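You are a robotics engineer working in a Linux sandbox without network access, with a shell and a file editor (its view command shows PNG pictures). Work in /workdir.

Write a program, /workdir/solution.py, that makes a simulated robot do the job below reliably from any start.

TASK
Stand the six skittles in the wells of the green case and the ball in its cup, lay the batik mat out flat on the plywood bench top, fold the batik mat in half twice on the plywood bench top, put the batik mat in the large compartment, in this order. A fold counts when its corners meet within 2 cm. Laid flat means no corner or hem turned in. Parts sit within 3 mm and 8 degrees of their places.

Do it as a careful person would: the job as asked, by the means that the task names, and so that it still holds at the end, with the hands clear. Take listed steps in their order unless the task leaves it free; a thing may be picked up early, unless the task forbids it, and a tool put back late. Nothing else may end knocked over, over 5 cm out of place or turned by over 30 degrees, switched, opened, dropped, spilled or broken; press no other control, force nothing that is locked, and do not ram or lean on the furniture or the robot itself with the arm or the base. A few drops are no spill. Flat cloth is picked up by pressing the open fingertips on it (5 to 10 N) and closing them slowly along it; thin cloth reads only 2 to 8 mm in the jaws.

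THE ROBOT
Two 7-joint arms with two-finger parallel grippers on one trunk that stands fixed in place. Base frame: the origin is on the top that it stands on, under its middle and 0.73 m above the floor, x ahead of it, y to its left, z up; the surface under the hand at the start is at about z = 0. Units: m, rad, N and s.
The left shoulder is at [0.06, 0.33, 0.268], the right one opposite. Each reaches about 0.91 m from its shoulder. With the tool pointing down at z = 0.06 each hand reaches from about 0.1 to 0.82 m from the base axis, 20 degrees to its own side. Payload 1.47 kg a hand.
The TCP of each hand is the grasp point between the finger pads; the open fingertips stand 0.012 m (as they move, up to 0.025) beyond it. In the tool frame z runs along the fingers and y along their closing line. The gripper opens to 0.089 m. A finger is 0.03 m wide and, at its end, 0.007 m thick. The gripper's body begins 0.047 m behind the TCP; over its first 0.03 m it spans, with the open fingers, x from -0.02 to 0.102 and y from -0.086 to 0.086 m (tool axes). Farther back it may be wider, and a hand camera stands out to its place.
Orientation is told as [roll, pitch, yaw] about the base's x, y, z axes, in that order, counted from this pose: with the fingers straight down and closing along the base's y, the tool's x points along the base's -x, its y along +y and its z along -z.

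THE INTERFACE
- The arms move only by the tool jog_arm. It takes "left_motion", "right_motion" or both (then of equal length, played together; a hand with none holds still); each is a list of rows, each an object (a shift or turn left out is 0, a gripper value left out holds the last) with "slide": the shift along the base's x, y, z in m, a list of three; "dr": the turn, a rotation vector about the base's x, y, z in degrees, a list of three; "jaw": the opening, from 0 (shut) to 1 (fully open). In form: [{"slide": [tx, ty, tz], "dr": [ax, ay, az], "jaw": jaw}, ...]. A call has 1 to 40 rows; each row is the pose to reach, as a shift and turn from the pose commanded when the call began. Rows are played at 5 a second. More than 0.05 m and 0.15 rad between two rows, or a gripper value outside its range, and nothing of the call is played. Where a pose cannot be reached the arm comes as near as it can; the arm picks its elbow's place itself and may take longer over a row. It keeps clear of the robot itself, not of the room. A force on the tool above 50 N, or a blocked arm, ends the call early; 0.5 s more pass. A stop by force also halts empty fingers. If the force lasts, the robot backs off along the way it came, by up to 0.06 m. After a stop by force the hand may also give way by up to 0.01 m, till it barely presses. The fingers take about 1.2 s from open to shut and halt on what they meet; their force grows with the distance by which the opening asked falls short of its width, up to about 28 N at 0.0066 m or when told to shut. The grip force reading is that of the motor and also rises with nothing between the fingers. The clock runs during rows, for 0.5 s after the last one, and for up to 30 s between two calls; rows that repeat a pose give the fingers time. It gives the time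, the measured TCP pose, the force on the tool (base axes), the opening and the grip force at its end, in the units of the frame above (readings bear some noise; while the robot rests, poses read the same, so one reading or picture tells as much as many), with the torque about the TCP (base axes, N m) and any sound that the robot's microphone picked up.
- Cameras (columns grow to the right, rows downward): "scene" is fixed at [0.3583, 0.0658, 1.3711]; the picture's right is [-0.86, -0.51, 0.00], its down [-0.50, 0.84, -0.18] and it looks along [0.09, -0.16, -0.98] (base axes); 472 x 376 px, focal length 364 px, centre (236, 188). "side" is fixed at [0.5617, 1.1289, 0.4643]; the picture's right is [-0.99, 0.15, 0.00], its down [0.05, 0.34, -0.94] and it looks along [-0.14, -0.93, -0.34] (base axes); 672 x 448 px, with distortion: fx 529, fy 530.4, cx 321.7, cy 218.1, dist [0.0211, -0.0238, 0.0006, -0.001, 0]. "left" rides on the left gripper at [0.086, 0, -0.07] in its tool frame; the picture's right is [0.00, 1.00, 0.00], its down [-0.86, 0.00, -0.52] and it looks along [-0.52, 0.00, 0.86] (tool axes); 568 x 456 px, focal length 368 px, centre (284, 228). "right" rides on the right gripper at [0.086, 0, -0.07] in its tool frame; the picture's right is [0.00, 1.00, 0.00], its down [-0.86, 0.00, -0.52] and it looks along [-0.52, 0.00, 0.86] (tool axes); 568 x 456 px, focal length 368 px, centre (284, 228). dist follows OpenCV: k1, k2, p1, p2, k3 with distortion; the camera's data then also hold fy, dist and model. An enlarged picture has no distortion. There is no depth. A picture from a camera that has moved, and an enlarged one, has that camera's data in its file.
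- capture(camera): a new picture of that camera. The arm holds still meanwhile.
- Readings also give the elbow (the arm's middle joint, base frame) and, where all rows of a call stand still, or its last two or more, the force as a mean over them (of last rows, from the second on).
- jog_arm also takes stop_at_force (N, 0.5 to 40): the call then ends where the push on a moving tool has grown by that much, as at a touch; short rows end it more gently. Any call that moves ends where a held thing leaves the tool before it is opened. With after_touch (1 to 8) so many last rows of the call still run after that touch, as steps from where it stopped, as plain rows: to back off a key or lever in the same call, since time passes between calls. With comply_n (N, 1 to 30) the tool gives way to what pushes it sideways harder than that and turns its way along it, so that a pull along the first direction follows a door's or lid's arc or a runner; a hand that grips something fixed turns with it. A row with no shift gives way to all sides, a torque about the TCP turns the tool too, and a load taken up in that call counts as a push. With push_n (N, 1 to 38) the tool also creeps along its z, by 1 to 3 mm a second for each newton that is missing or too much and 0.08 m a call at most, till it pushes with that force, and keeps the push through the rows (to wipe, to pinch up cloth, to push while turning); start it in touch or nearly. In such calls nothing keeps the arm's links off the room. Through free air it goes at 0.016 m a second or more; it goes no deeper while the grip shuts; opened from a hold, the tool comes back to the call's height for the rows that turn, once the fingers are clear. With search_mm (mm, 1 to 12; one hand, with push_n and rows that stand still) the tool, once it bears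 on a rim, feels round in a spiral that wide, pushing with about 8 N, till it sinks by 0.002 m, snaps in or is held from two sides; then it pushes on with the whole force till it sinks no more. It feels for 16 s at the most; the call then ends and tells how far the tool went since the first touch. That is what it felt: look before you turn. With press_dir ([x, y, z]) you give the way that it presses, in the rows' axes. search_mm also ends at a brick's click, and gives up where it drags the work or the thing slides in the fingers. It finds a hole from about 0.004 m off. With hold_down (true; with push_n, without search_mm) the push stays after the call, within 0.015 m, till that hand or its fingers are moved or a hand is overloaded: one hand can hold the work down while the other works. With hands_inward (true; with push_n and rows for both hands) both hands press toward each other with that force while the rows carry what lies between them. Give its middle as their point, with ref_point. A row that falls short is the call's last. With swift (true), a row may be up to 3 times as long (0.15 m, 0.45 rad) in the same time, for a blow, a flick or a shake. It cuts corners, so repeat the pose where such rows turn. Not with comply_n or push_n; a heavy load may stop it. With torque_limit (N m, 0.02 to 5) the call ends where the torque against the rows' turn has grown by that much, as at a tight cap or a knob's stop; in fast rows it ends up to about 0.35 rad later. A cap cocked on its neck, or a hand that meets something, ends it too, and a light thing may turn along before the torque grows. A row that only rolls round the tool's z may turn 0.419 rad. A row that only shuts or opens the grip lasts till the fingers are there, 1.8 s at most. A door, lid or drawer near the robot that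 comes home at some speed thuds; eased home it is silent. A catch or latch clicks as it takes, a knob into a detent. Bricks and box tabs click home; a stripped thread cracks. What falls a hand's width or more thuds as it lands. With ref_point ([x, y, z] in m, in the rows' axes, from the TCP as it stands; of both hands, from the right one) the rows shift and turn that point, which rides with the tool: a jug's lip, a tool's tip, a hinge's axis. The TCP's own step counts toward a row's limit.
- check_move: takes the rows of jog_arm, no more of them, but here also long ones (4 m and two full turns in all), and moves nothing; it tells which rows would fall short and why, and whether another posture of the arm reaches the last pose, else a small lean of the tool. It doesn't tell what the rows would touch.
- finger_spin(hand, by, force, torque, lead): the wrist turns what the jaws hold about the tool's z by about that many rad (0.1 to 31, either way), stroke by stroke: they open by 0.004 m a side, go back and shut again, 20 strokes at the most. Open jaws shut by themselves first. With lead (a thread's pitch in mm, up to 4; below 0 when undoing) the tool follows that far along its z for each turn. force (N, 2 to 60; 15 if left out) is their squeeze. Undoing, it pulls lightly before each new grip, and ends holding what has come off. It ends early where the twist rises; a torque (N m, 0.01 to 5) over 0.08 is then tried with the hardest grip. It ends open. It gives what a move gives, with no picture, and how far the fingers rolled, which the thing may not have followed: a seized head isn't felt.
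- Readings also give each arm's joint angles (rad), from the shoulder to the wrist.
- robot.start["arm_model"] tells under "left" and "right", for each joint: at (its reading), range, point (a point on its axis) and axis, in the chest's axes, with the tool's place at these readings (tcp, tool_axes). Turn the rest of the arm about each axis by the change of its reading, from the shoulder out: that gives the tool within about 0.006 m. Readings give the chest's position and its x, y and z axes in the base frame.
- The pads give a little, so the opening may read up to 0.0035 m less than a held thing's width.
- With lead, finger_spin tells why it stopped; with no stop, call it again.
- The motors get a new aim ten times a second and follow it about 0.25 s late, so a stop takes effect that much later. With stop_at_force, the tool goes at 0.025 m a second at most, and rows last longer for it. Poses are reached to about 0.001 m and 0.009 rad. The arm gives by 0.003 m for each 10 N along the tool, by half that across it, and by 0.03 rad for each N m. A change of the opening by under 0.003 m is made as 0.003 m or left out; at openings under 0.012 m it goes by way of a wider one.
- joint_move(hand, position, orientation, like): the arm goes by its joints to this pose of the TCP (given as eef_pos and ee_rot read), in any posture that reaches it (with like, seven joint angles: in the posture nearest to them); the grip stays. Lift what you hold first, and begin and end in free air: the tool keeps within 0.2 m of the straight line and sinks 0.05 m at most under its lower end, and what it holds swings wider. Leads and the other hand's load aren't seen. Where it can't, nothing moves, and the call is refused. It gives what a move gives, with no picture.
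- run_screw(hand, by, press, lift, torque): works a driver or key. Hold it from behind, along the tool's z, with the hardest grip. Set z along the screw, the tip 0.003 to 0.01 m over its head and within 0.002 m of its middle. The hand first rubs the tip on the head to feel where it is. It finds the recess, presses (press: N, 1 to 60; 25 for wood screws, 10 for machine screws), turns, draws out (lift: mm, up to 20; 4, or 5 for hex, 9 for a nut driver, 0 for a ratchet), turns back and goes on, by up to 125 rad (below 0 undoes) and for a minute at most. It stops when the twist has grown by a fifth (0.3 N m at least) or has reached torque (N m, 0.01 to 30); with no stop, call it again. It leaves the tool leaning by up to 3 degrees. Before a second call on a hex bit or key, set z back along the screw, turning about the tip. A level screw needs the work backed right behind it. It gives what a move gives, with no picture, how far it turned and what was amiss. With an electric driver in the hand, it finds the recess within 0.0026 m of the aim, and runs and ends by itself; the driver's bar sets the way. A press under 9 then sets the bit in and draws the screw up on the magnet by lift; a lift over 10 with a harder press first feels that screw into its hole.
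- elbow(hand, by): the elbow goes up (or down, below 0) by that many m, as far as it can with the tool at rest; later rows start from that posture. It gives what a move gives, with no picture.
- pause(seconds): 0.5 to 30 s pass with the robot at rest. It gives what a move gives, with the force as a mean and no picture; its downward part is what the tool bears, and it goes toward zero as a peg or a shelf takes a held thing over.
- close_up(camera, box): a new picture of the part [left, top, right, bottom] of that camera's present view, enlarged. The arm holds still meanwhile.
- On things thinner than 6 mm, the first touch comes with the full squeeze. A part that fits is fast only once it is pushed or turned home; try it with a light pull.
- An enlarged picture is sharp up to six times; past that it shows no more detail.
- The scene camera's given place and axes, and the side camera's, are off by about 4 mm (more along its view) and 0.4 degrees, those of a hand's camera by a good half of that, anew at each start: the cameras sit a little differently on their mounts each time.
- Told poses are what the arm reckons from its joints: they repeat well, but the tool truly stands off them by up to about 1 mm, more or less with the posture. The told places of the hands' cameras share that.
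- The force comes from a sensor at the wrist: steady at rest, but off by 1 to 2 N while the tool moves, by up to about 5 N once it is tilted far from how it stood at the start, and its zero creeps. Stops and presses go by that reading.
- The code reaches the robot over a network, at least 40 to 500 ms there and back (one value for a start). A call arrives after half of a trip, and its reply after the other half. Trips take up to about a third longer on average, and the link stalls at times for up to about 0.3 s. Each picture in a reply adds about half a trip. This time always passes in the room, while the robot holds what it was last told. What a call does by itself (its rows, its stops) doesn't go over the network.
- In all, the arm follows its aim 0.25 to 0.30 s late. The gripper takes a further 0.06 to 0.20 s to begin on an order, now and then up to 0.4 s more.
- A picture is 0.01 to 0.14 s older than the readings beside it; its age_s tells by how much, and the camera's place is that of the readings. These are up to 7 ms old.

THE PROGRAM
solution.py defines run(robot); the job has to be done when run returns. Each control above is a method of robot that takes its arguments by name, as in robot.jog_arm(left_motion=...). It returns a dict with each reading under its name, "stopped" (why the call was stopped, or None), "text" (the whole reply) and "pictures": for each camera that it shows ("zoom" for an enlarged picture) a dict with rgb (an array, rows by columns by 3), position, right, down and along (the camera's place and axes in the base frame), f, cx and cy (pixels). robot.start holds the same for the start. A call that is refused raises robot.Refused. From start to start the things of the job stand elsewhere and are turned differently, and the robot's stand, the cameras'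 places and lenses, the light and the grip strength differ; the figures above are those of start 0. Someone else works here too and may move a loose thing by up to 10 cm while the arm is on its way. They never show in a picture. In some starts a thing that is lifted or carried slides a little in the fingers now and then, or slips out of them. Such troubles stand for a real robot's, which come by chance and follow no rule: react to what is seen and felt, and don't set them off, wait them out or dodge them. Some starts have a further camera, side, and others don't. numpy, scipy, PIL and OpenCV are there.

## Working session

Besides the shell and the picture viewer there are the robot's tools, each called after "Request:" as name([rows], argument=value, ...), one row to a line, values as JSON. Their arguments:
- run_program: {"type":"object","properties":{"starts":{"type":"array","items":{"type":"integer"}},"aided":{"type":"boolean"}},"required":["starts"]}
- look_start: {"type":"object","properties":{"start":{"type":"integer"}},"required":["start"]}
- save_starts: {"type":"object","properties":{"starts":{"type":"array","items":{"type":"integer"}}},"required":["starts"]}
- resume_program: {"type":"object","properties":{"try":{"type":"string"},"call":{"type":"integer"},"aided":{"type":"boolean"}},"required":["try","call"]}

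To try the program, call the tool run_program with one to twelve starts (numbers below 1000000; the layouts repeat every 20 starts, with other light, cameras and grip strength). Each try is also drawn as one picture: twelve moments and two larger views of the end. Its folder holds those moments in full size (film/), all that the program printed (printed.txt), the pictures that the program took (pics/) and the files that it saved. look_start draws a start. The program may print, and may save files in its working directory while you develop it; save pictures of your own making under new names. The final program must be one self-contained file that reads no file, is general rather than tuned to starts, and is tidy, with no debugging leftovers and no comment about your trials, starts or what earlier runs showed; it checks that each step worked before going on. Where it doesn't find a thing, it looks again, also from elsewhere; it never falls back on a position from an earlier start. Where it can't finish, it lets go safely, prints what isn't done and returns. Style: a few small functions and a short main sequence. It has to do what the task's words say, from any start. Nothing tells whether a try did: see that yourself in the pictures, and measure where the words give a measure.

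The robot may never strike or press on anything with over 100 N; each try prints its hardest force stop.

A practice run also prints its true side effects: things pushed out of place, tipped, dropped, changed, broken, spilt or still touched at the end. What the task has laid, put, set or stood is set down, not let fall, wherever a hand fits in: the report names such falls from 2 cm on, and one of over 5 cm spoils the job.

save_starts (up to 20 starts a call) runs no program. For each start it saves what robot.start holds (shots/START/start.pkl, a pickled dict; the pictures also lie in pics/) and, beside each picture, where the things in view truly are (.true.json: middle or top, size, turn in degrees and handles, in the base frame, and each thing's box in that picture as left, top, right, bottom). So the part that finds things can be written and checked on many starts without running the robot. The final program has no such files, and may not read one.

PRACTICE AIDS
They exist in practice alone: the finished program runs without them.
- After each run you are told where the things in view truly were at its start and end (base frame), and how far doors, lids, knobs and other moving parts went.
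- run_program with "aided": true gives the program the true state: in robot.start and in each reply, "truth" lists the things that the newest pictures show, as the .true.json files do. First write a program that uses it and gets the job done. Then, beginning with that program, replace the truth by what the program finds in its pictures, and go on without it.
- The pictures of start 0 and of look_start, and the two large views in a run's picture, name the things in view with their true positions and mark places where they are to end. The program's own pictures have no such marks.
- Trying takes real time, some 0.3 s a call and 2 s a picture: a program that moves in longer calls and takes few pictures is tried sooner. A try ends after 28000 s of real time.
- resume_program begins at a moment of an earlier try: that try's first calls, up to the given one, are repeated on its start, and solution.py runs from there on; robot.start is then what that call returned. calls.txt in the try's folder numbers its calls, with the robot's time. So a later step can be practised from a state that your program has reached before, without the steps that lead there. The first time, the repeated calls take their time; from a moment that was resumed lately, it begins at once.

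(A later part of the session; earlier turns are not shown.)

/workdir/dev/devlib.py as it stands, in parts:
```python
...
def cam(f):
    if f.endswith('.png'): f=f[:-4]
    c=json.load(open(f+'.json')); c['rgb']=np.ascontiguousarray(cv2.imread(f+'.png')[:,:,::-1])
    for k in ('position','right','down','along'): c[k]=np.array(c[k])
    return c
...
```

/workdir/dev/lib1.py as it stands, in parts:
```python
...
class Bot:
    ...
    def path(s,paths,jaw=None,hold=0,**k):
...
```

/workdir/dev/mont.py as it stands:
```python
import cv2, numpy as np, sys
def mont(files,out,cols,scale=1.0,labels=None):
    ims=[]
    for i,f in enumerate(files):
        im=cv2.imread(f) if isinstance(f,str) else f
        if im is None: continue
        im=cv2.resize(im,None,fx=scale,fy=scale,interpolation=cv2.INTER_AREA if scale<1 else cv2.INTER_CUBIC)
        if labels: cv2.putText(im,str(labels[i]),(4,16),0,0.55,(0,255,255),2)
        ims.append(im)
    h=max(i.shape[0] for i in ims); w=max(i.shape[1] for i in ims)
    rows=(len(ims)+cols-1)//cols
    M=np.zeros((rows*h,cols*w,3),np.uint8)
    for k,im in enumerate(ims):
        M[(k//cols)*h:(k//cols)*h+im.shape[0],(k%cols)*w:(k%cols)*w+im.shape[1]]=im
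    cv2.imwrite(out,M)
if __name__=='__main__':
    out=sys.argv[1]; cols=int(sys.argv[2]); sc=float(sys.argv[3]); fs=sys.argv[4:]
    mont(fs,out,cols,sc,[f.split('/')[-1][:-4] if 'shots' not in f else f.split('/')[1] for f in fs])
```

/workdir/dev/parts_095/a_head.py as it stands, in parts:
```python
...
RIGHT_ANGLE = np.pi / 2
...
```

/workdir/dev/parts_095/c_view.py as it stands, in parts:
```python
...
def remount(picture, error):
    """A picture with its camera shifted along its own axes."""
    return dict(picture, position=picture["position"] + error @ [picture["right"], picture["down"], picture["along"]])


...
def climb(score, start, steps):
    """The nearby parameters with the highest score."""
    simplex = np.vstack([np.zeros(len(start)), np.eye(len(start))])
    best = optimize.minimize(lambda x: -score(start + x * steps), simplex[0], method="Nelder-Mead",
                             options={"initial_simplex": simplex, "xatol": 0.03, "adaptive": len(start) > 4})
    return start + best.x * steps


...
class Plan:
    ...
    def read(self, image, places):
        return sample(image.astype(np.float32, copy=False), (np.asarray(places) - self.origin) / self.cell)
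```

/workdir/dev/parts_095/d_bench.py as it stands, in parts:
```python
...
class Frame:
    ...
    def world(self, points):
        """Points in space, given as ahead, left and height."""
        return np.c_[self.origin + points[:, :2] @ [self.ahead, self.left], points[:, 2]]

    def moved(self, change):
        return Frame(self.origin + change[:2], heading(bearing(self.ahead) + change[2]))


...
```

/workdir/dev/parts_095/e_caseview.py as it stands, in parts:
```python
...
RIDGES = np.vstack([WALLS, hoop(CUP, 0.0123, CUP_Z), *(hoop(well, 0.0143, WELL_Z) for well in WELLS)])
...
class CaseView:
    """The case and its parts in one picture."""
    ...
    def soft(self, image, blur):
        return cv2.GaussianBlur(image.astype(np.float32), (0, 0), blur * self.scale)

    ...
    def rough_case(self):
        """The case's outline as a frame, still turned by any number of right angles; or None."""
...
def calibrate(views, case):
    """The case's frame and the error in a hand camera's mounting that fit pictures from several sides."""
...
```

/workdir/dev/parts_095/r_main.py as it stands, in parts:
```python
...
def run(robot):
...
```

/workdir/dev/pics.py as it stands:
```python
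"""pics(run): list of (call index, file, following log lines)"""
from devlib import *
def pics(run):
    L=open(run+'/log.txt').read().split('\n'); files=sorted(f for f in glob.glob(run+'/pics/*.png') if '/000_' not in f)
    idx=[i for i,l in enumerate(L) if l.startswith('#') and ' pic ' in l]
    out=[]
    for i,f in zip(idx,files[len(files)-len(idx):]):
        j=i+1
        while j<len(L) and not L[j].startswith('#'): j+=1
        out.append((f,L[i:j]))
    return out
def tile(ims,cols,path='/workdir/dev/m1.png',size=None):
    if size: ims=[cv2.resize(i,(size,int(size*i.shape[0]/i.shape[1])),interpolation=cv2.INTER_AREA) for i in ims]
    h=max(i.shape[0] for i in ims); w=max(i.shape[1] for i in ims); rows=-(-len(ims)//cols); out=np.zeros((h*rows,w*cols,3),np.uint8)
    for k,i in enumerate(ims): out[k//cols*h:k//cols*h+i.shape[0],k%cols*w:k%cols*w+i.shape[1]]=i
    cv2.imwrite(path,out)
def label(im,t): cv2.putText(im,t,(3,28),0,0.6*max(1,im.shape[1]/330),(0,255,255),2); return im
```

```bash
cd /workdir; cat dev/parts/e_caseview.py dev/parts/f_kit.py
```

```text
# ---------------------------------------------------------------- seeing the case

FLOOR_Z, WELL_Z, CUP_Z, RIM_Z = 0.004, 0.018, 0.0133, 0.023
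WELLS = np.array([(-0.105, -0.1224), (-0.07, -0.0804), (-0.035, -0.1224), (0, -0.0804), (0.035, -0.1224), (0.07, -0.0804)])
CUP, COMPARTMENT = np.array([0.1063, -0.1183]), np.array([0, 0.049])
HALF_CASE, HALF_COMPARTMENT, DIVIDER = np.array([0.1335, 0.1485]), np.array([0.13, 0.097]), -0.0517
BALL_RADIUS = 0.016
CIRCLE = heading(np.linspace(0, 2 * np.pi, 48, endpoint=False)).T


def rail(a, b):
    return np.linspace(at(a, RIM_Z), at(b, RIM_Z), 60)


def hoop(middle, radius, z):
    return np.c_[middle + radius * CIRCLE, np.full(len(CIRCLE), z)]


CORNERS = HALF_CASE * [(1, 1), (-1, 1), (-1, -1), (1, -1)]
WALLS = np.vstack([*map(rail, CORNERS, np.roll(CORNERS, 1, 0)), rail((-HALF_CASE[0], DIVIDER), (HALF_CASE[0], DIVIDER))])
RIDGES = np.vstack([WALLS, hoop(CUP, 0.0123, CUP_Z), *(hoop(well, 0.0143, WELL_Z) for well in WELLS)])


class Shape:
    """A turned part: its radius at each height over its foot, and where the fingers take it."""

    def __init__(self, heights, radii, grip, depth):
        self.heights = np.arange(0, heights[-1], 0.002)
        self.radii, self.grip = np.interp(self.heights, heights, radii), grip
        self.in_hand = np.array([0, 0, FINGERTIP - depth])

    def skin(self, extra=0.0):
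        return np.vstack([hoop(0, radius + extra, z) for z, radius in zip(self.heights, self.radii)])

    def outline(self, eye, margin):
        """Pairs of points just outside and inside the outline that is seen from eye."""
        outer, inner = self.skin(margin), self.skin(-margin)
        shares = (self.heights - eye[2]) / (outer[:, 2:] - eye[2])
        rays = eye[:2] + shares[..., None] * (outer[:, None, :2] - eye[:2])
        clear = (np.linalg.norm(rays, axis=2) - self.radii).min(1) > 0.8 * margin
        return outer[clear], inner[clear]


SKITTLE = Shape((0, 0.002, 0.032, 0.039, 0.046, 0.052, 0.056, 0.065, 0.071, 0.074),
                (0.0115, 0.012, 0.012, 0.011, 0.0087, 0.0067, 0.006, 0.0083, 0.0075, 0.002), 0.065, 0.011)
BALL = Shape(BALL_RADIUS * (1 - np.cos(np.linspace(0, np.pi, 30))), BALL_RADIUS * np.sin(np.linspace(0, np.pi, 30)), BALL_RADIUS, 0.006)


class CaseView:
    """The case and its parts in one picture."""

    def __init__(self, picture):
        self.picture = picture
        self.scale = picture["f"] / picture["position"][2]
        u, v, _ = tints(picture)
        self.green = np.clip((u - v - 0.22) / 0.24, 0, 1) * (v < 0.2)
        self.red = np.clip((v - u - 0.1) / 0.6, 0, 1) * (u < 0)
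        self.warm = np.clip((0.33 - u) / 0.24, 0, 1)
        self.glow = np.maximum(picture["rgb"][..., 0] - 1.05 * picture["rgb"][..., 2], 0)
        shade = np.log(cv2.GaussianBlur(picture["rgb"][..., 1].astype(np.float32), (0, 0), 0.7) + 8)
        shade *= cv2.medianBlur(self.green.astype(np.float32), 3) > 0.4
        self.ridges = np.clip(cv2.morphologyEx(shade, cv2.MORPH_TOPHAT, disc(0.003 * self.scale + 0.5)) / 0.2, 0, 1)

    def soft(self, image, blur):
        return cv2.GaussianBlur(image.astype(np.float32), (0, 0), blur * self.scale)

    def read(self, image, points, error=None):
        return sample(image, project(self.picture if error is None else remount(self.picture, error), points))

    def blobs(self, mask, z):
        """The places and areas of the patches of a mask, the largest first."""
        _, _, stats, middles = cv2.connectedComponentsWithStats(mask.astype(np.uint8))
        order = 1 + np.argsort(-stats[1:, 4])
        return [(on_level(self.picture, middles[i], z), stats[i, 4] / self.scale ** 2) for i in order]

    def rough_case(self):
        """The case's outline as a frame, still turned by any number of right angles; or None."""
        mask = cv2.morphologyEx((self.green > 0.6).astype(np.uint8), cv2.MORPH_OPEN, disc(1))
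        outlines = cv2.findContours(mask, cv2.RETR_EXTERNAL, cv2.CHAIN_APPROX_SIMPLE)[0]
        outline = max(outlines, key=cv2.contourArea, default=None)
        if outline is None or cv2.contourArea(cv2.convexHull(outline)) < 0.04 * self.scale ** 2:
            return None
        middle, _, angle = cv2.minAreaRect(np.float32(on_level(self.picture, outline[:, 0], RIM_Z) * 1000))
        return Frame(np.array(middle) / 1000, heading(np.radians(angle)))

    def fit_case(self, guesses, steps=4):
        """The case's frame within so many steps of the best of the guesses, or None if its ridges aren't there."""
        def match(image, case):
            return np.nansum(self.read(image, case.world(RIDGES)))
        image = self.soft(self.ridges, 0.0025)
        shifts = 0.004 * np.arange(-steps, steps + 1)
        case = max((guess.moved((x, y, 0)) for guess in guesses for x in shifts for y in shifts), key=lambda c: match(image, c))
        for blur in (0.0025, 0.0008):
            image = self.soft(self.ridges, blur)
            case = case.moved(climb(lambda x: match(image, case.moved(x)), np.zeros(3), blur * np.array([1, 1, 8])))
        ridges, green = (self.read(image, case.world(RIDGES)) for image in (self.ridges, self.green))
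        self.quality = np.nansum(ridges) / max(np.nansum(green), 80)
        return case if self.quality > 0.6 else None

    def fit_part(self, shape, foot, blur=0.003):
        """Where an upright part has its foot, near the given place and at its height; and how well it shows."""
        def contrast(image, place):
            shift = at(place, foot[2])
            return np.nansum(np.maximum(self.read(image, inner + shift) - self.read(image, outer + shift), 0)) / len(inner)
        colour = self.red if shape is BALL else self.warm
        for image, margin in ((self.soft(colour, blur), blur), (self.soft(self.glow, 0.0005), 0.0007)):
            outer, inner = shape.outline(self.picture["position"] - foot, margin)
            foot = at(climb(lambda place: contrast(image, place), foot[:2], margin), foot[2])
        outer, inner = shape.outline(self.picture["position"] - foot, 0.0025)
        return foot, contrast(colour, foot[:2])

    def find_ball(self):
        """Where the ball lies, or None."""
        for place, area in self.blobs(self.red > 0.6, 0.022)[:1]:
            foot, score = self.fit_part(BALL, at(place, FLOOR_Z + 0.002))
            if area > 3e-4 and score > 0.5:
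                return foot[:2]

    def find_skittles(self, case):
        """The feet of the skittles that stand in the case."""
        rim = project(self.picture, case.world(WALLS)).astype(np.int32)
        inside = cv2.fillConvexPoly(np.zeros(self.warm.shape, np.uint8), cv2.convexHull(rim), 1)
        wooden = cv2.morphologyEx((self.red > 0.6).astype(np.uint8), cv2.MORPH_OPEN, disc(0.006 * self.scale)) == 0
        depth = self.soft(ndimage.distance_transform_edt(inside * wooden * (self.warm > 0.5)) / self.scale, 0.002)
        feet = []
        for place, _ in self.blobs((depth > 0.006) & (depth == ndimage.maximum_filter(depth, int(0.03 * self.scale))), 0.03):
            foot, score = self.fit_part(SKITTLE, at(place, FLOOR_Z))
            log("skittle", case.local(foot[:2]), round(score, 2))
            if score > 0.62 and all(gap(foot[:2], other) > 0.02 for other in feet):
                feet.append(foot[:2])
        return feet


def calibrate(views, case):
    """The case's frame and the error in a hand camera's mounting that fit pictures from several sides."""
    x = np.zeros(6)
    for blur in (0.003, 0.0015, 0.0008):
        images = [view.soft(view.ridges, blur) for view in views]
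        def match(x):
            points = case.moved(x[:3]).world(RIDGES)
            return sum(np.nansum(view.read(image, points, x[3:])) for view, image in zip(views, images))
        x = climb(match, x, blur * np.array([1, 1, 5, 1, 1, 1]))
    return case.moved(x[:3]), x[3:]


# ---------------------------------------------------------------- the skittles and the ball

def hand_clearance(pose, width, points):
    """How far points stay from the fingers, the gripper's body and its camera."""
    local = (points - pose[0]) @ pose[1]
    local[:, 1] = abs(local[:, 1])
    boxes = np.array([[(-0.015, width / 2, -1), (0.015, width / 2 + 0.007, FINGERTIP)],
                      [(-0.013, width / 2, -1), (0.013, width / 2 + 0.017, FINGERTIP - 0.012)],
                      [(-0.013, 0, -1), (0.013, 0.062, -0.022)],
                      [(-0.022, 0, -1), (0.022, 0.06, -0.046)],
                      [(-0.04, 0, -1), (0.04, 0.06, -0.075)],
                      [(0.065, 0, -1), (0.102, 0.03, -0.046)]])
    boxes[2:, 0, 1] = -1
    return np.maximum(boxes[:, None, 0] - local, local - boxes[:, None, 1]).max(2).min()


def distance_to_path(point, a, b):
    return gap(point, a + np.clip((point - a) @ (b - a) / max((b - a) @ (b - a), 1e-9), 0, 1) * (b - a))


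class Kit:
    """Standing the skittles in their wells and the ball in its cup, with the left hand."""

    def __init__(self, rig):
        self.rig, self.arm = rig, rig.arms["left"]
        self.case, self.skittles, self.ball = None, [], None
        self.calibrated, self.load, self.in_hand = False, None, None

    def find(self, picture):
        """Find the case in a picture, and the parts in its frame; tells whether the case was there."""
        view = CaseView(picture)
        rough = view.rough_case()
        case = rough and view.fit_case([rough.moved((0, 0, k * RIGHT_ANGLE)) for k in range(4)])
        if case:
            skittles, ball = view.find_skittles(case), view.find_ball()
            self.case, self.skittles = case, [case.local(foot) for foot in skittles]
            self.ball = None if ball is None else case.local(ball)
            log("survey", case.origin, np.degrees(bearing(case.ahead)), view.quality, np.round(self.skittles, 4).tolist(), self.ball)
            true_parts(self)
        return bool(case)

    def complete(self):
        return len(self.skittles) >= len(WELLS) and self.ball is not None

    def survey(self):
        """Look at the case with the scene camera; while anything is missing, once more and then from the hand."""
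        rig = self.rig
        rig.park(*HANDS)
        for _ in range(2):
            rough = CaseView(rig.picture("scene")).rough_case()
            seen = rough and self.find(rig.close_up(rough.origin, 0.22))
            if seen and (self.load or self.complete()):
                return
        if not self.load:
            seen = self.find(rig.overview(rough.origin) if rough else rig.overview()) or seen
        if not seen:
            raise Trouble("the case is not to be seen")

    def unmoved(self):
        """Whether the scene camera still sees the case where it was."""
        case = CaseView(self.rig.close_up(self.case.origin, 0.22)).fit_case([self.case], 0)
        log("unmoved", case and (case.origin - self.case.origin) * 1000)
        return case is not None and gap(case.origin, self.case.origin) < 0.01

    def look(self):
        """A picture from the hand, which also tells where exactly the case stands."""
        view = CaseView(self.rig.picture("left"))
        case = view.fit_case([self.case], 0 if self.calibrated else 4)
        log("look", view.quality, case and ((case.origin - self.case.origin) * 1000, np.degrees(wrap(bearing(case.ahead) - bearing(self.case.ahead)))))
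        if case is None:
            raise Trouble("the case is no longer where it was")
        self.case = case
        return view

    def calibrate(self):
        """Look at the wells from three sides, to learn how the hand's and the scene camera truly sit."""
        rig, rough, views = self.rig, self.case, []
        target = at(self.case(0, -0.06), RIM_Z)
        for side in (-1.6, 0.0, 1.6):
            axes = tool(self.arm.outward(target) + side, 0.25, self.arm.outward(target))
            for _ in range(3):
                place, axes = self.arm.leaning(target - axes @ (HAND_CAMERA + 0.24 * CAMERA_VIEW), axes)
            rig.travel({"left": (place, axes)})
            views.append(self.look())
        self.case, error = calibrate(views, self.case)
        rig.errors["left"] = rig.errors["left"] + error
        scene_axes = np.array([rig.scene[axis] for axis in ("right", "down", "along")])
        rig.errors["scene"] = scene_axes @ at(self.case.origin - rough.origin, 0)
        self.calibrated = True
        log("calibrated", self.case.origin, np.degrees(bearing(self.case.ahead)), rig.errors["left"] * 1000, rig.errors["scene"] * 1000)

    def tops(self):
        """Points round the skittles as they stand in their wells."""
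        return self.case.world(np.vstack([hoop(well, 0.012, z)[::6] for well in WELLS for z in (0.05, 0.08)]))

    def free_wells(self):
        return [well for well in WELLS if all(gap(well, skittle) > 0.009 for skittle in self.skittles)]

    def loose_skittles(self):
        return [skittle for skittle in self.skittles if all(gap(well, skittle) > 0.009 for well in WELLS)]

    def ball_in_cup(self):
        return self.ball is not None and gap(self.ball, CUP) < 0.008

    def route(self, foot, target):
        """The way for a part, in the case's frame, and the height its foot needs on it."""
        entry = np.array([target[0], DIVIDER + 0.02])
        others = [s for s in self.skittles + [self.ball] if s is not None and gap(s, foot) > 0.006]
        room = min((distance_to_path(s, *leg) for s in others for leg in ((foot, entry), (entry, target))), default=1)
        return ([entry, target], RIM_Z + 0.012) if room > 0.031 else ([target], 0.095)

    def ball_grip(self, foot, skittles):
        """The tool's axes that leave most room round the ball at this foot, and that room."""
        floor = np.vstack([hoop(foot, radius, FLOOR_Z) for radius in np.arange(0.01, 0.045, 0.004)])
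        walls = np.vstack([WALLS + at((x, y), z) for x in (-0.0015, 0.0015) for y in (-0.0015, 0.0015) for z in (0.001, -0.008)])
        things = self.case.world(np.vstack([floor, walls, *(SKITTLE.skin(0.003)[::5] + at(s, FLOOR_Z) for s in skittles)]))
        centre = at(self.case(*foot), FLOOR_Z + BALL_RADIUS + 0.005 * (gap(foot, CUP) < 0.005))
        choices = []
        for side in np.radians(np.arange(-140, 141, 7)):
            axes = self.arm.leaning(centre + 0.04 * UP, tool(self.arm.outward(centre) + side))[1]
            choices.append((min(hand_clearance((centre - axes @ BALL.in_hand, axes), 0.037, things), 0.006) - 3e-4 * abs(side), axes))
        return max(choices, key=lambda choice: choice[0])[::-1]

    def pose(self, shape, foot, z, axes):
        """The hand's pose when the part in it has its foot at a place in the case's frame."""
        return {"left": (at(self.case(*foot), z + shape.grip) - axes @ self.in_hand, axes)}

    def foot(self, shape):
        """Where the foot of the part in the hand is now."""
        place, axes = self.rig.pose("left")
        return place + axes @ self.in_hand - shape.grip * UP

    def learn_foot(self, shape, foot):
        self.in_hand = self.in_hand + (foot - self.foot(shape)) @ self.rig.pose("left")[1]

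    def holds(self, shape):
        width = 2 * np.interp(shape.grip, shape.heights, shape.radii)
        return width - 0.008 < self.rig.opening("left") < width + 0.004

    def pick(self, shape, foot, axes):
        """Take the part that stands at foot, as the hand's camera finds it."""
        rig, self.in_hand = self.rig, shape.in_hand
        rig.travel(self.pose(shape, foot, 0.115 - shape.grip, axes), {"left": [self.pose(shape, foot, FLOOR_Z, axes)["left"]]}, 0.07)
        seen, score = self.look().fit_part(shape, at(self.case(*foot), FLOOR_Z))
        log("pick", (self.case.local(seen[:2]) - foot) * 1000, score, seen)
        if score < 0.6 or gap(seen[:2], self.case(*foot)) > 0.012:
            raise Trouble("a part is no longer where it was")
        foot = self.case.local(seen[:2])
        rig.go(self.pose(shape, foot, 0.03, axes), step=0.01, width=0.037 if shape is BALL else 0.034)
        if not rig.move(self.pose(shape, foot, FLOOR_Z, axes), stop_at_force=6):
            raise Trouble("the fingers met something beside a part")
        rig.jaws({"left": 0.0}, rows=5, rest=2)
        if not self.holds(shape):
            raise Trouble("a part was not caught")
        self.load = shape, foot, axes
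        self.learn_foot(shape, seen)
        log("in hand", self.in_hand * 1000)
        return foot

    def carry(self, shape, *waypoints):
        self.rig.go(*waypoints, step=0.025)
        if not self.holds(shape):
            raise Trouble("a part slipped out of the fingers")

    def release(self):
        rig, self.load = self.rig, None
        width = rig.opening("left")
        rig.jaws({"left": max(width + 0.006, 0.028)}, rest=1)
        rig.move({"left": (rig.place("left") + 0.04 * UP, None)}, step=0.02)

    def put_back(self):
        """After a mishap: set a part that is still held down where it was taken, and let go."""
        rig = self.rig
        if self.load and self.holds(self.load[0]):
            shape, foot, axes = self.load
            rig.rise(["left"], SAFE_Z)
            if not self.unmoved():
                self.survey()
            rig.travel(self.pose(shape, foot, FLOOR_Z + 0.012, axes))
            rig.move(self.pose(shape, foot, FLOOR_Z - 0.001, axes), stop_at_force=4)
        if rig.place("left")[2] < SAFE_Z:
            self.release()
        self.load = None

    def seat(self, shape, target, rest_z, axes):
        """Lower the held part into its place, aiming by the hand's camera, and let go."""
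        rig = self.rig
        for _ in range(5):
            self.carry(shape, self.pose(shape, target, RIM_Z + 0.004, axes))
            seen, score = self.look().fit_part(shape, self.foot(shape), 0.0015)
            log("held", (seen - self.foot(shape)) * 1000, "tool", (seen - self.foot(shape)) @ axes * 1000, round(score, 2), "lean", round(np.degrees(np.arccos(-axes[2, 2]))))
            true_parts(self, self.foot(shape))
            if score > 0.35:
                self.learn_foot(shape, seen)
            self.carry(shape, self.pose(shape, target, WELL_Z + 0.004, axes))
            rig.move(self.pose(shape, target, rest_z - 0.001, axes), step=0.002, stop_at_force=4)
            log("short by", (self.foot(shape) - at(self.case(*target), rest_z)) * 1000)
            if self.foot(shape)[2] < rest_z + 0.008:
                return self.release()
            self.learn_foot(shape, at(self.foot(shape), WELL_Z - 0.001))
        raise Trouble("a part would not go into its place")

    def stand_skittle(self, well):
        foot = min(self.loose_skittles(), key=lambda s: (self.route(s, well)[1], gap(s, (0.13, 0.05))))
        stops, z = self.route(foot, well)
        far = at(max(self.case(*foot), self.case(*well), key=self.arm.radius), z + SKITTLE.grip)
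        axes = self.arm.leaning(far, tool(self.arm.outward(far)))[1]
        foot = self.pick(SKITTLE, foot, axes)
        self.carry(SKITTLE, *(self.pose(SKITTLE, stop, z, axes) for stop in (foot, *stops)))
        self.seat(SKITTLE, well, FLOOR_Z, axes)

    def cup_ball(self):
        first, last = (self.ball_grip(foot, self.skittles)[0] for foot in (self.ball, CUP))
        foot = self.pick(BALL, self.ball, first)
        self.carry(BALL, self.pose(BALL, foot, 0.09, first), self.pose(BALL, CUP, 0.09, last))
        self.seat(BALL, CUP, 0.008, last)

    def step(self):
        """Put one more part in its place; the ball goes last, unless the next skittle would bar its cup."""
        if not self.complete():
            raise Trouble("a part is missing")
        wells = self.free_wells()
        if not self.ball_in_cup():
            if not wells or self.ball_grip(CUP, self.skittles + wells[:1])[1] < self.ball_grip(CUP, [])[1] - 0.001:
                return self.cup_ball()
        self.stand_skittle(wells[0])

    def done(self):
        return not self.free_wells() and self.ball_in_cup()

    def fill(self):
        """Put the parts in their places one by one, looking at the case after each."""
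        for _ in range(18):
            try:
                self.survey()
                if self.done():
                    return
                if not self.calibrated:
                    self.calibrate()
                    self.survey()
                self.step()
            except Trouble as trouble:
                print(f"Trying again, since {trouble}.")
                self.put_back()
        raise Trouble("the skittles and the ball would not all go into their places")
```

```bash
cd /workdir; cat dev/t60.py; cat dev/parts/r_main.py; python3 dev/t62.py
```

```text
import sys,re; sys.path.insert(0,'/workdir/dev')
from pics import *
import devlib; devlib.__dict__['log']=lambda *a:None
from multiprocessing import Pool
def crop(p,v,w,l):
    fr,h=v.rectangle(); fr=Frame(fr.origin,fr.ahead*np.sign(fr.ahead[0]))
    a,b=np.meshgrid(np.arange(w,-w,-0.001),np.arange(l,-l,-0.001),indexing='ij')
    uv=project(p,np.c_[fr.origin+a.reshape(-1,1)*fr.ahead+b.reshape(-1,1)*fr.left,np.zeros(a.size)]).reshape(*a.shape,2).astype(np.float32)
    return cv2.remap(p['rgb'][:,:,::-1].copy(),uv[...,0],uv[...,1],cv2.INTER_CUBIC)
def one(run):
    fs=sorted(glob.glob(run+'/pics/*.png')); seq=[]; last={}
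    for a,f in zip(fs,fs[1:]):
        if not(a.endswith('scene.png') and f.endswith('zoom.png')): continue
        p=cam(f); c=on_level(p,np.array(p['rgb'].shape[1::-1])/2,0); v=MatView(p,c)
        if v.outline is None or not v.whole: continue
        s=v.area/LONG/SHORT; fl=v.flaws(); h=v.rectangle()[1]*2000; k='%.2f'%s
        if s>0.96: k='S%d/%d'%(fl[0].max()*1000,fl[1]*1000); last['S']=(p,v,k)
        elif 0.47<s<0.55 and fl[1]<0.02 and h[1]>390:
            k='F'+'/'.join('%d'%(1000*np.hypot(*TopLayer(v,[e]).slip)) for e in (1,-1)); last['F']=(p,v,k)
        elif 0.23<s<0.3 and fl[1]<0.02 and 'F' in last:
            t=TopLayer(v); green=(v.u[ndimage.binary_dilation(v.mask,iterations=8)&~ndimage.binary_dilation(v.mask,iterations=4)]>0.25).mean()>0.5
            k='PG'[not green]+'%d'%(1000*np.hypot(*t.slip))+'h'*int(t.hidden>2); last[k[0]]=(p,v,k)
        if not seq or seq[-1]!=k: seq.append(k)
    im=np.zeros((330+180+180,460,3),np.uint8)
    for k,(w,l,y,x) in dict(S=(.165,.23,0,0),F=(.09,.23,330,0),G=(.09,.115,510,0),P=(.09,.115,510,230)).items():
        if k in last: c=crop(*last[k][:2],w,l)[:int(w*2000),:int(l*2000)]; im[y:y+c.shape[0],x:x+c.shape[1]]=c
    return run[-3:]+': '+' '.join(seq),label(im,'              '+run[-3:])
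runs=[r for r in sorted(glob.glob(f'/workdir/runs/{sys.argv[1]}_*')) if len(sys.argv)<3 or r[-3:] in sys.argv[2:]]
R=Pool(2).map(one,runs)
for t,_ in R: print(t)
tile([i for _,i in R],6,size=330)


# ---------------------------------------------------------------- the job

def attempt(mat, step, view):
    """Do one step, and look at its outcome with the hands out of the way."""
    try:
        step(view)
    except Trouble as trouble:
        print(f"Looking again, since {trouble}.")
    mat.clear()
    return mat.look()


def stow(mat):
    """Take the mat through its steps. One that goes wrong is done again, from the start if it undid the one before."""
    steps = [("laid out flat", mat.flatten, mat.is_spread),
             ("folded once", mat.fold_lengthwise, lambda view: view.lies_folded(LONG)),
             ("folded twice", mat.fold_across, lambda view: view.lies_folded(LONG / 2)),
             ("in its compartment", mat.put_away, lambda view: mat.lies_inside(view) and view.lies_folded(LONG / 2, 1.15))]
    mat.choose_sites()
    view, done, misses = mat.look(), 0, 0
    for _ in range(45):
        _, step, check = steps[done]
        view = attempt(mat, step, view)
        note(mat, view, done, check(view))
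        if check(view):
            done, misses = done + 1, 0
        elif done and (misses == 2 or not steps[done - 1][2](view)):
            done, misses = 0, 0
        else:
            misses += 1
        if done == len(steps):
            return
    raise Trouble(f"the mat is not {steps[done][0]}")


def run(robot):
    rig = Rig(robot)
    kit = Kit(rig)
    mat = Packing(rig, kit)
    jobs = {"standing the skittles and the ball in their places": kit.fill,
            "folding the mat and putting it away": lambda: stow(mat),
            "the last check of the case": kit.fill}
    try:
        for name, job in list(jobs.items()):
            job()
            del jobs[name]
        print("Done: the skittles, the ball and the folded mat are in the case.")
    except Trouble as trouble:
        print(f"Not done, since {trouble}: {'; '.join(jobs)}.")
        with contextlib.suppress(Trouble):
            kit.put_back()
        with contextlib.suppress(Trouble):
            mat.clear()
000_left 000_right 000_scene 000_side 004_scene 005_zoom 008_left 013_left 018_scene 019_zoom 023_left 028_left 033_scene 034_zoom 038_left 043_left
005_zoom.png (array([0.6504, 0.1493]), np.float64(166.59706842409167)) 1.067494
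  own [0.6504 0.1493] 166.59737398623332 1.0674886
008_left.png (array([0.6628, 0.1455]), np.float64(166.44231959960953)) 0.60783076
  from own [0.6628 0.1455] 0.60782945
013_left.png None 0.57783705
  from own None 0.5778106
019_zoom.png (array([0.6504, 0.1494]), np.float64(166.58669819957834)) 1.0654563
  own [0.6504 0.1494] 166.5863555950615 1.0654879
023_left.png (array([0.6626, 0.1455]), np.float64(166.41989228200987)) 0.6171419
  from own [0.6626 0.1455] 0.6171466
028_left.png None 0.5641865
  from own None 0.5605384
```

```bash
cd /workdir; cat > dev/t63.py <<'E'
import sys,re; sys.path.insert(0,'/workdir/dev')
from pics import *
import devlib; devlib.__dict__['log']=lambda *a:None
from multiprocessing import Pool
def fit(v,guesses,steps):
    def match(image, case): return np.nansum(v.read(image, case.world(RIDGES)))
    image = v.soft(v.ridges, 0.0025)
    shifts = 0.004 * np.arange(-steps, steps + 1)
    case = max((guess.moved((x, y, 0)) for guess in guesses for x in shifts for y in shifts), key=lambda c: match(image, c))
    for blur in (0.0025, 0.0008):
        image = v.soft(v.ridges, blur)
        case = case.moved(climb(lambda x: match(image, case.moved(x)), np.zeros(3), blur * np.array([1, 1, 8])))
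    ridges, green = (v.read(image, case.world(RIDGES)) for image in (v.ridges, v.green))
    return case, np.nansum(ridges) / max(np.nansum(green), 80)
def one(run):
    fs=[f for f in sorted(glob.glob(run+'/pics/*.png')) if '/000_' not in f]
    z=[f for f in fs if 'zoom' in f][0]; v=CaseView(cam(z)); r=v.rough_case(); c0,q0=fit(v,[r.moved((0,0,k*RIGHT_ANGLE)) for k in range(4)],4)
    ls=[f for f in fs if 'left' in f]; n=2 if '219' in run else 3
    views=[]; c=c0; qs=[]; wrong=[]
    for f in ls[:n]:
        v=CaseView(cam(f)); c,q=fit(v,[c],4); views.append(v); qs.append(q)
        wrong.append(max(fit(v,[c.moved(d)],4)[1] for d in ((0.04,0.02,0),(-0.035,0.042,0),(0.07,0,0),(0,-0.06,0))))
    c,e=calibrate(views,c); post=[]
    for f in ls[:n]+(ls[3:9] if n==3 else []):
        v=CaseView(remount(cam(f),e)); post.append(fit(v,[c],0)[1])
    return f"{run[-3:]} scene {q0:.2f} pre {np.round(qs,2)} wrong {np.round(wrong,2)} shift {np.round((c.origin-c0.origin)*1000,1)} err {np.round(e*1000,1)} post {np.round(post,2)}"
runs=sorted(glob.glob('/workdir/runs/095_*'))+sorted(glob.glob('/workdir/runs/093_*'))
for t in Pool(2).imap(one,runs): print(t,flush=True)
E
time python3 dev/t63.py
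```

```text
212 scene 0.99 pre [0.83 0.91 0.9 ] wrong [0.71 0.79 0.9 ] shift [6.6 2.6] err [-1.3 -0.1 -5.5] post [0.96 1.02 0.96 1.   1.   0.97 1.01 0.98 1.02]
213 scene 0.91 pre [0.8  0.91 0.89] wrong [0.65 0.76 0.75] shift [ 5.4 12.6] err [-0.9  0.6 -5.2] post [0.91 0.96 0.96 0.87 0.86 0.88 0.92 0.99 0.83]
214 scene 0.91 pre [0.95 0.95 0.96] wrong [0.77 0.78 0.96] shift [-11.4  -4.3] err [ 0.6  1.  -1.4] post [0.95 0.94 0.97 0.97 0.91 0.97 0.88 0.92 0.87]
215 scene 1.00 pre [0.95 0.94 0.94] wrong [0.76 0.72 0.72] shift [-11.7   9.9] err [-2.   2.6  0.1] post [0.95 0.94 0.94 0.99 0.94 0.97 0.89 0.98 0.9 ]
216 scene 1.07 pre [0.94 0.9  0.96] wrong [0.64 0.61 0.65] shift [-1.   5.7] err [ 0.4 -1.  -1.9] post [0.93 0.88 0.95 0.98 0.92 0.97 0.9  0.99 0.83]
217 scene 0.93 pre [0.96 0.96 0.95] wrong [0.77 0.74 0.74] shift [-10.5   9.2] err [-0.4  0.6 -1.2] post [0.94 0.94 0.95 0.99 0.94 0.97 0.89 0.98 0.89]
218 scene 0.84 pre [0.95 0.98 0.98] wrong [0.95 0.83 0.76] shift [-5.5 -4.6] err [-0.6  1.2  0.1] post [0.94 0.98 0.98 0.97 0.99 0.99 1.   0.99 0.98]
219 scene 1.07 pre [0.61 0.58] wrong [0.62 0.54] shift [ 9.8 -4.6] err [ 0.8 -0.3  8.7] post [0.96 0.99]
223 scene 1.00 pre [0.94 0.96 0.98] wrong [0.94 0.78 0.98] shift [11.5  6.3] err [-0.7  1.7 -2.3] post [0.95 0.96 0.98 0.96 0.95 0.95 0.84 0.99 0.89]
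227 scene 0.94 pre [0.96 0.99 1.01] wrong [0.73 0.81 0.77] shift [0.8 5.3] err [-2.4 -0.1 -2.8] post [0.98 1.01 1.   0.97 0.97 0.96 0.98 0.98 0.9 ]
228 scene 0.94 pre [0.9  0.83 0.95] wrong [0.61 0.61 0.67] shift [ 6.7 16.7] err [0.4 0.5 2.9] post [0.97 0.98 0.99 1.   0.95 0.99 0.93 1.   0.9 ]
230 scene 1.03 pre [0.95 0.96 0.98] wrong [0.74 0.8  0.78] shift [8.3 2.2] err [-2.1  2.3 -2.5] post [0.96 0.98 0.99 0.96 0.95 0.95 0.96 0.96 0.94]
200 scene 0.91 pre [0.93 0.9  0.92] wrong [0.71 0.71 0.63] shift [ 1.2 -1.6] err [-0.4 -0.1 -0.8] post [0.92 0.89 0.91 0.96 0.89 0.94 0.87 1.   0.86]
201 scene 0.96 pre [0.93 0.95 0.94] wrong [0.6  0.65 0.57] shift [1.3 1.5] err [-0.8  0.2 -3.7] post [0.95 0.96 0.95 0.96 0.97 0.96 0.97 0.81 0.99]
202 scene 0.96 pre [0.96 0.95 0.95] wrong [0.75 0.75 0.71] shift [ 1.2 -0.8] err [ 1.4 -2.6 -0.8] post [0.95 0.95 0.95 0.99 0.92 0.98 0.86 0.98 0.89]
203 scene 0.96 pre [0.97 0.96 0.97] wrong [0.97 0.8  0.75] shift [-0.  -8.3] err [ 1.3  0.1 -1.6] post [0.96 0.96 0.97 0.97 0.96 0.96 0.87 1.   0.9 ]
204 scene 1.06 pre [0.9  0.86 0.96] wrong [0.9  0.77 0.96] shift [-1.   9.7] err [ 1.8  1.2 -4.8] post [0.97 0.98 0.97 0.97 0.94 0.97 0.92 1.   0.91]
205 scene 0.93 pre [0.95 0.98 0.99] wrong [0.75 0.77 0.77] shift [-5.9 -2. ] err [-0.1 -1.6 -2.3] post [0.93 0.97 0.98 1.   0.99 0.97 0.96 0.96 1.  ]
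206 scene 0.88 pre [0.82 0.89 0.96] wrong [0.67 0.89 0.96] shift [-10.2  -7.1] err [-0.1  0.4 -4.3] post [0.94 0.98 0.96 0.96 0.95 0.94 0.95 1.   0.89]
207 scene 0.84 pre [0.9  0.95 0.93] wrong [0.69 0.8  0.73] shift [-9.4 -2.3] err [ 1.1  2.3 -2.9] post [0.94 0.99 0.95 0.98 0.99 0.93 1.03 0.99 0.93]
208 scene 0.93 pre [0.95 0.96 0.97] wrong [0.61 0.72 0.97] shift [-0.8 -7.2] err [-0.4  2.  -1.5] post [0.96 0.96 0.98 1.   0.95 0.97 0.9  1.   0.86]
209 scene 0.98 pre [0.95 0.95 0.97] wrong [0.73 0.75 0.74] shift [6.5 2.8] err [-0.4  1.5 -1. ] post [0.93 0.94 0.95 0.97 0.98 0.93 0.94 0.94 0.91]
210 scene 1.07 pre [0.97 0.99 0.99] wrong [0.74 0.78 0.77] shift [-5.2  0.6] err [ 0.2  1.3 -0.9] post [0.96 0.99 0.98 0.96 0.96 0.96 0.97 0.96 0.93]
211 scene 0.92 pre [0.81 0.88 0.94] wrong [0.69 0.79 0.78] shift [ 3.1 -4.5] err [-1.   2.6 -4. ] post [0.97 0.99 0.99 0.98 0.98 0.98 0.93 0.98 0.93]
real	0m19.228s
user	0m34.428s
sys	0m2.078s
```

```bash
cd /workdir; time python3 dev/t60.py 095
```

```text
212: 0.24 0.53 0.75 S11/10 S3/4 F2/2 G38h G9 P17 P12 P9 P10
213: 0.20 0.24 0.67 0.96 S16/12 S9/8 S13/9 0.90 S12/11 S12/10 F1/3 G7 G5 P22 P9 P10
214: 0.28 0.53 0.69 S23/16 S15/11 S4/5 F2/3 G11h G17 P26 P15 P10 P9 P10
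215: 0.22 0.45 0.60 S4/8 S4/7 F2/2 G7 G5 P13 P10
216: 0.20 0.34 0.68 0.79 0.89 0.94 S20/14 0.92 S8/6 S4/6 F2/1 G3 G1 P18 P10
217: 0.25 0.34 0.43 0.69 S11/13 0.95 S4/9 S2/3 F1/3 G5 G1 P10 P7
218: 0.18 0.40 0.59 F2/3 G8 G6 P9
219: 
223: 0.23 0.34 0.36 0.51 0.80 S9/8 S5/5 F1/3 G5 G6 P19 P9
227: 0.21 0.41 0.49 0.58 S17/13 0.90 S13/9 S15/11 S21/15 S15/11 S12/8 S8/6 F3/1 G6 G5 P13 P8 P9
228: 0.21 0.40 0.96 S5/10 S43/44 S5/6 S5/9 F3/4 G5 G2 P18 P9
230: 0.22 0.48 0.68 S8/8 F1/0 G10h G8 P19 P12 P11 P9
real	0m18.552s
user	0m31.298s
sys	0m2.495s
```

```bash
cd /workdir; python3 dev/t60.py 095 227; cp dev/m1.png dev/m227.png; python3 dev/t60.py 095 >/dev/null; ls runs/095_start227 runs/095_start227/film; ls runs/095_start227/pics | grep png | tail -60 | tr '\n' ' '; tail -90 runs/095_start227/calls.txt | cut -c1-170
```

```text
227: 0.21 0.41 0.49 0.58 S17/13 0.90 S13/9 S15/11 S21/15 S15/11 S12/8 S8/6 F3/1 G6 G5 P13 P8 P9
runs/095_start227:
calls.txt
film
film.png
pics
printed.txt
solution.py

runs/095_start227/film:
00_0s.png
01_88s.png
02_172s.png
03_304s.png
04_449s.png
05_596s.png
06_696s.png
07_834s.png
08_946s.png
09_1079s.png
10_1155s.png
11_1177s.png
274_right.png 296_scene.png 297_zoom.png 298_scene.png 304_left.png 305_right.png 329_scene.png 330_zoom.png 331_scene.png 336_left.png 337_right.png 356_scene.png 357_zoom.png 358_scene.png 395_scene.png 396_zoom.png 397_scene.png 402_left.png 403_right.png 421_scene.png 422_zoom.png 423_scene.png 458_scene.png 459_zoom.png 460_scene.png 465_left.png 466_right.png 489_scene.png 490_zoom.png 491_scene.png 524_scene.png 525_zoom.png 530_left.png 531_right.png 547_scene.png 548_zoom.png 552_right.png 559_right.png 563_zoom.png 565_right.png 568_zoom.png 570_zoom.png 572_zoom.png 574_zoom.png 578_scene.png 579_zoom.png 595_scene.png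 596_zoom.png 597_scene.png 598_zoom.png 601_left.png 608_zoom.png 613_scene.png 614_zoom.png 623_scene.png 624_zoom.png 625_scene.png 626_zoom.png 627_scene.png 628_zoom.png 492 1013.3 s jog_arm
493 1015.2 s pause
494 1016.4 s jog_arm
495 1019.2 s jog_arm
496 1021.9 s jog_arm
497 1023.6 s jog_arm
498 1026.5 s joint_move
499 1029.9 s joint_move
500 1030.4 s capture
501 1031.4 s close_up
502 1035.2 s joint_move
503 1036.6 s elbow
504 1037.8 s jog_arm
505 1038.2 s capture
506 1040.0 s jog_arm
507 1042.0 s jog_arm
508 1043.9 s jog_arm
509 1052.0 s jog_arm
510 1053.3 s jog_arm
511 1055.0 s jog_arm
512 1055.3 s capture
513 1057.2 s jog_arm
514 1058.6 s elbow
515 1059.6 s jog_arm
516 1060.0 s close_up
517 1061.7 s jog_arm
518 1062.0 s capture
519 1063.9 s jog_arm
520 1065.8 s jog_arm
521 1066.1 s close_up
522 1068.0 s jog_arm
523 1068.3 s close_up
524 1069.6 s jog_arm
525 1070.0 s close_up
526 1071.2 s jog_arm
527 1071.6 s close_up
528 1074.1 s jog_arm
529 1075.6 s jog_arm
530 1078.8 s joint_move
531 1079.1 s capture
532 1080.1 s close_up
533 1083.0 s joint_move
534 1084.9 s jog_arm
535 1087.0 s jog_arm
536 1088.9 s jog_arm
537 1094.2 s jog_arm
538 1095.5 s jog_arm
539 1097.1 s jog_arm
540 1098.5 s joint_move
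541 1101.0 s jog_arm
542 1103.1 s jog_arm
543 1105.0 s jog_arm
544 1110.2 s jog_arm
545 1111.5 s jog_arm
546 1113.2 s jog_arm
547 1115.9 s joint_move
548 1116.2 s capture
549 1117.2 s close_up
550 1117.8 s capture
551 1118.4 s close_up
552 1124.1 s joint_move
553 1125.4 s jog_arm
554 1125.7 s capture
555 1127.6 s jog_arm
556 1129.6 s jog_arm
557 1131.5 s jog_arm
558 1134.8 s jog_arm
559 1136.0 s jog_arm
560 1141.6 s jog_arm
561 1141.9 s close_up
562 1147.2 s jog_arm
563 1149.5 s jog_arm
564 1151.2 s jog_arm
565 1154.5 s joint_move
566 1154.8 s capture
567 1155.7 s close_up
568 1159.2 s joint_move
569 1161.1 s jog_arm
570 1163.5 s jog_arm
571 1165.3 s jog_arm
572 1166.8 s jog_arm
573 1168.0 s jog_arm
574 1169.9 s jog_arm
575 1172.9 s joint_move
576 1173.2 s capture
577 1174.2 s close_up
578 1174.9 s capture
579 1175.8 s close_up
580 1176.5 s capture
581 1177.0 s close_up
```

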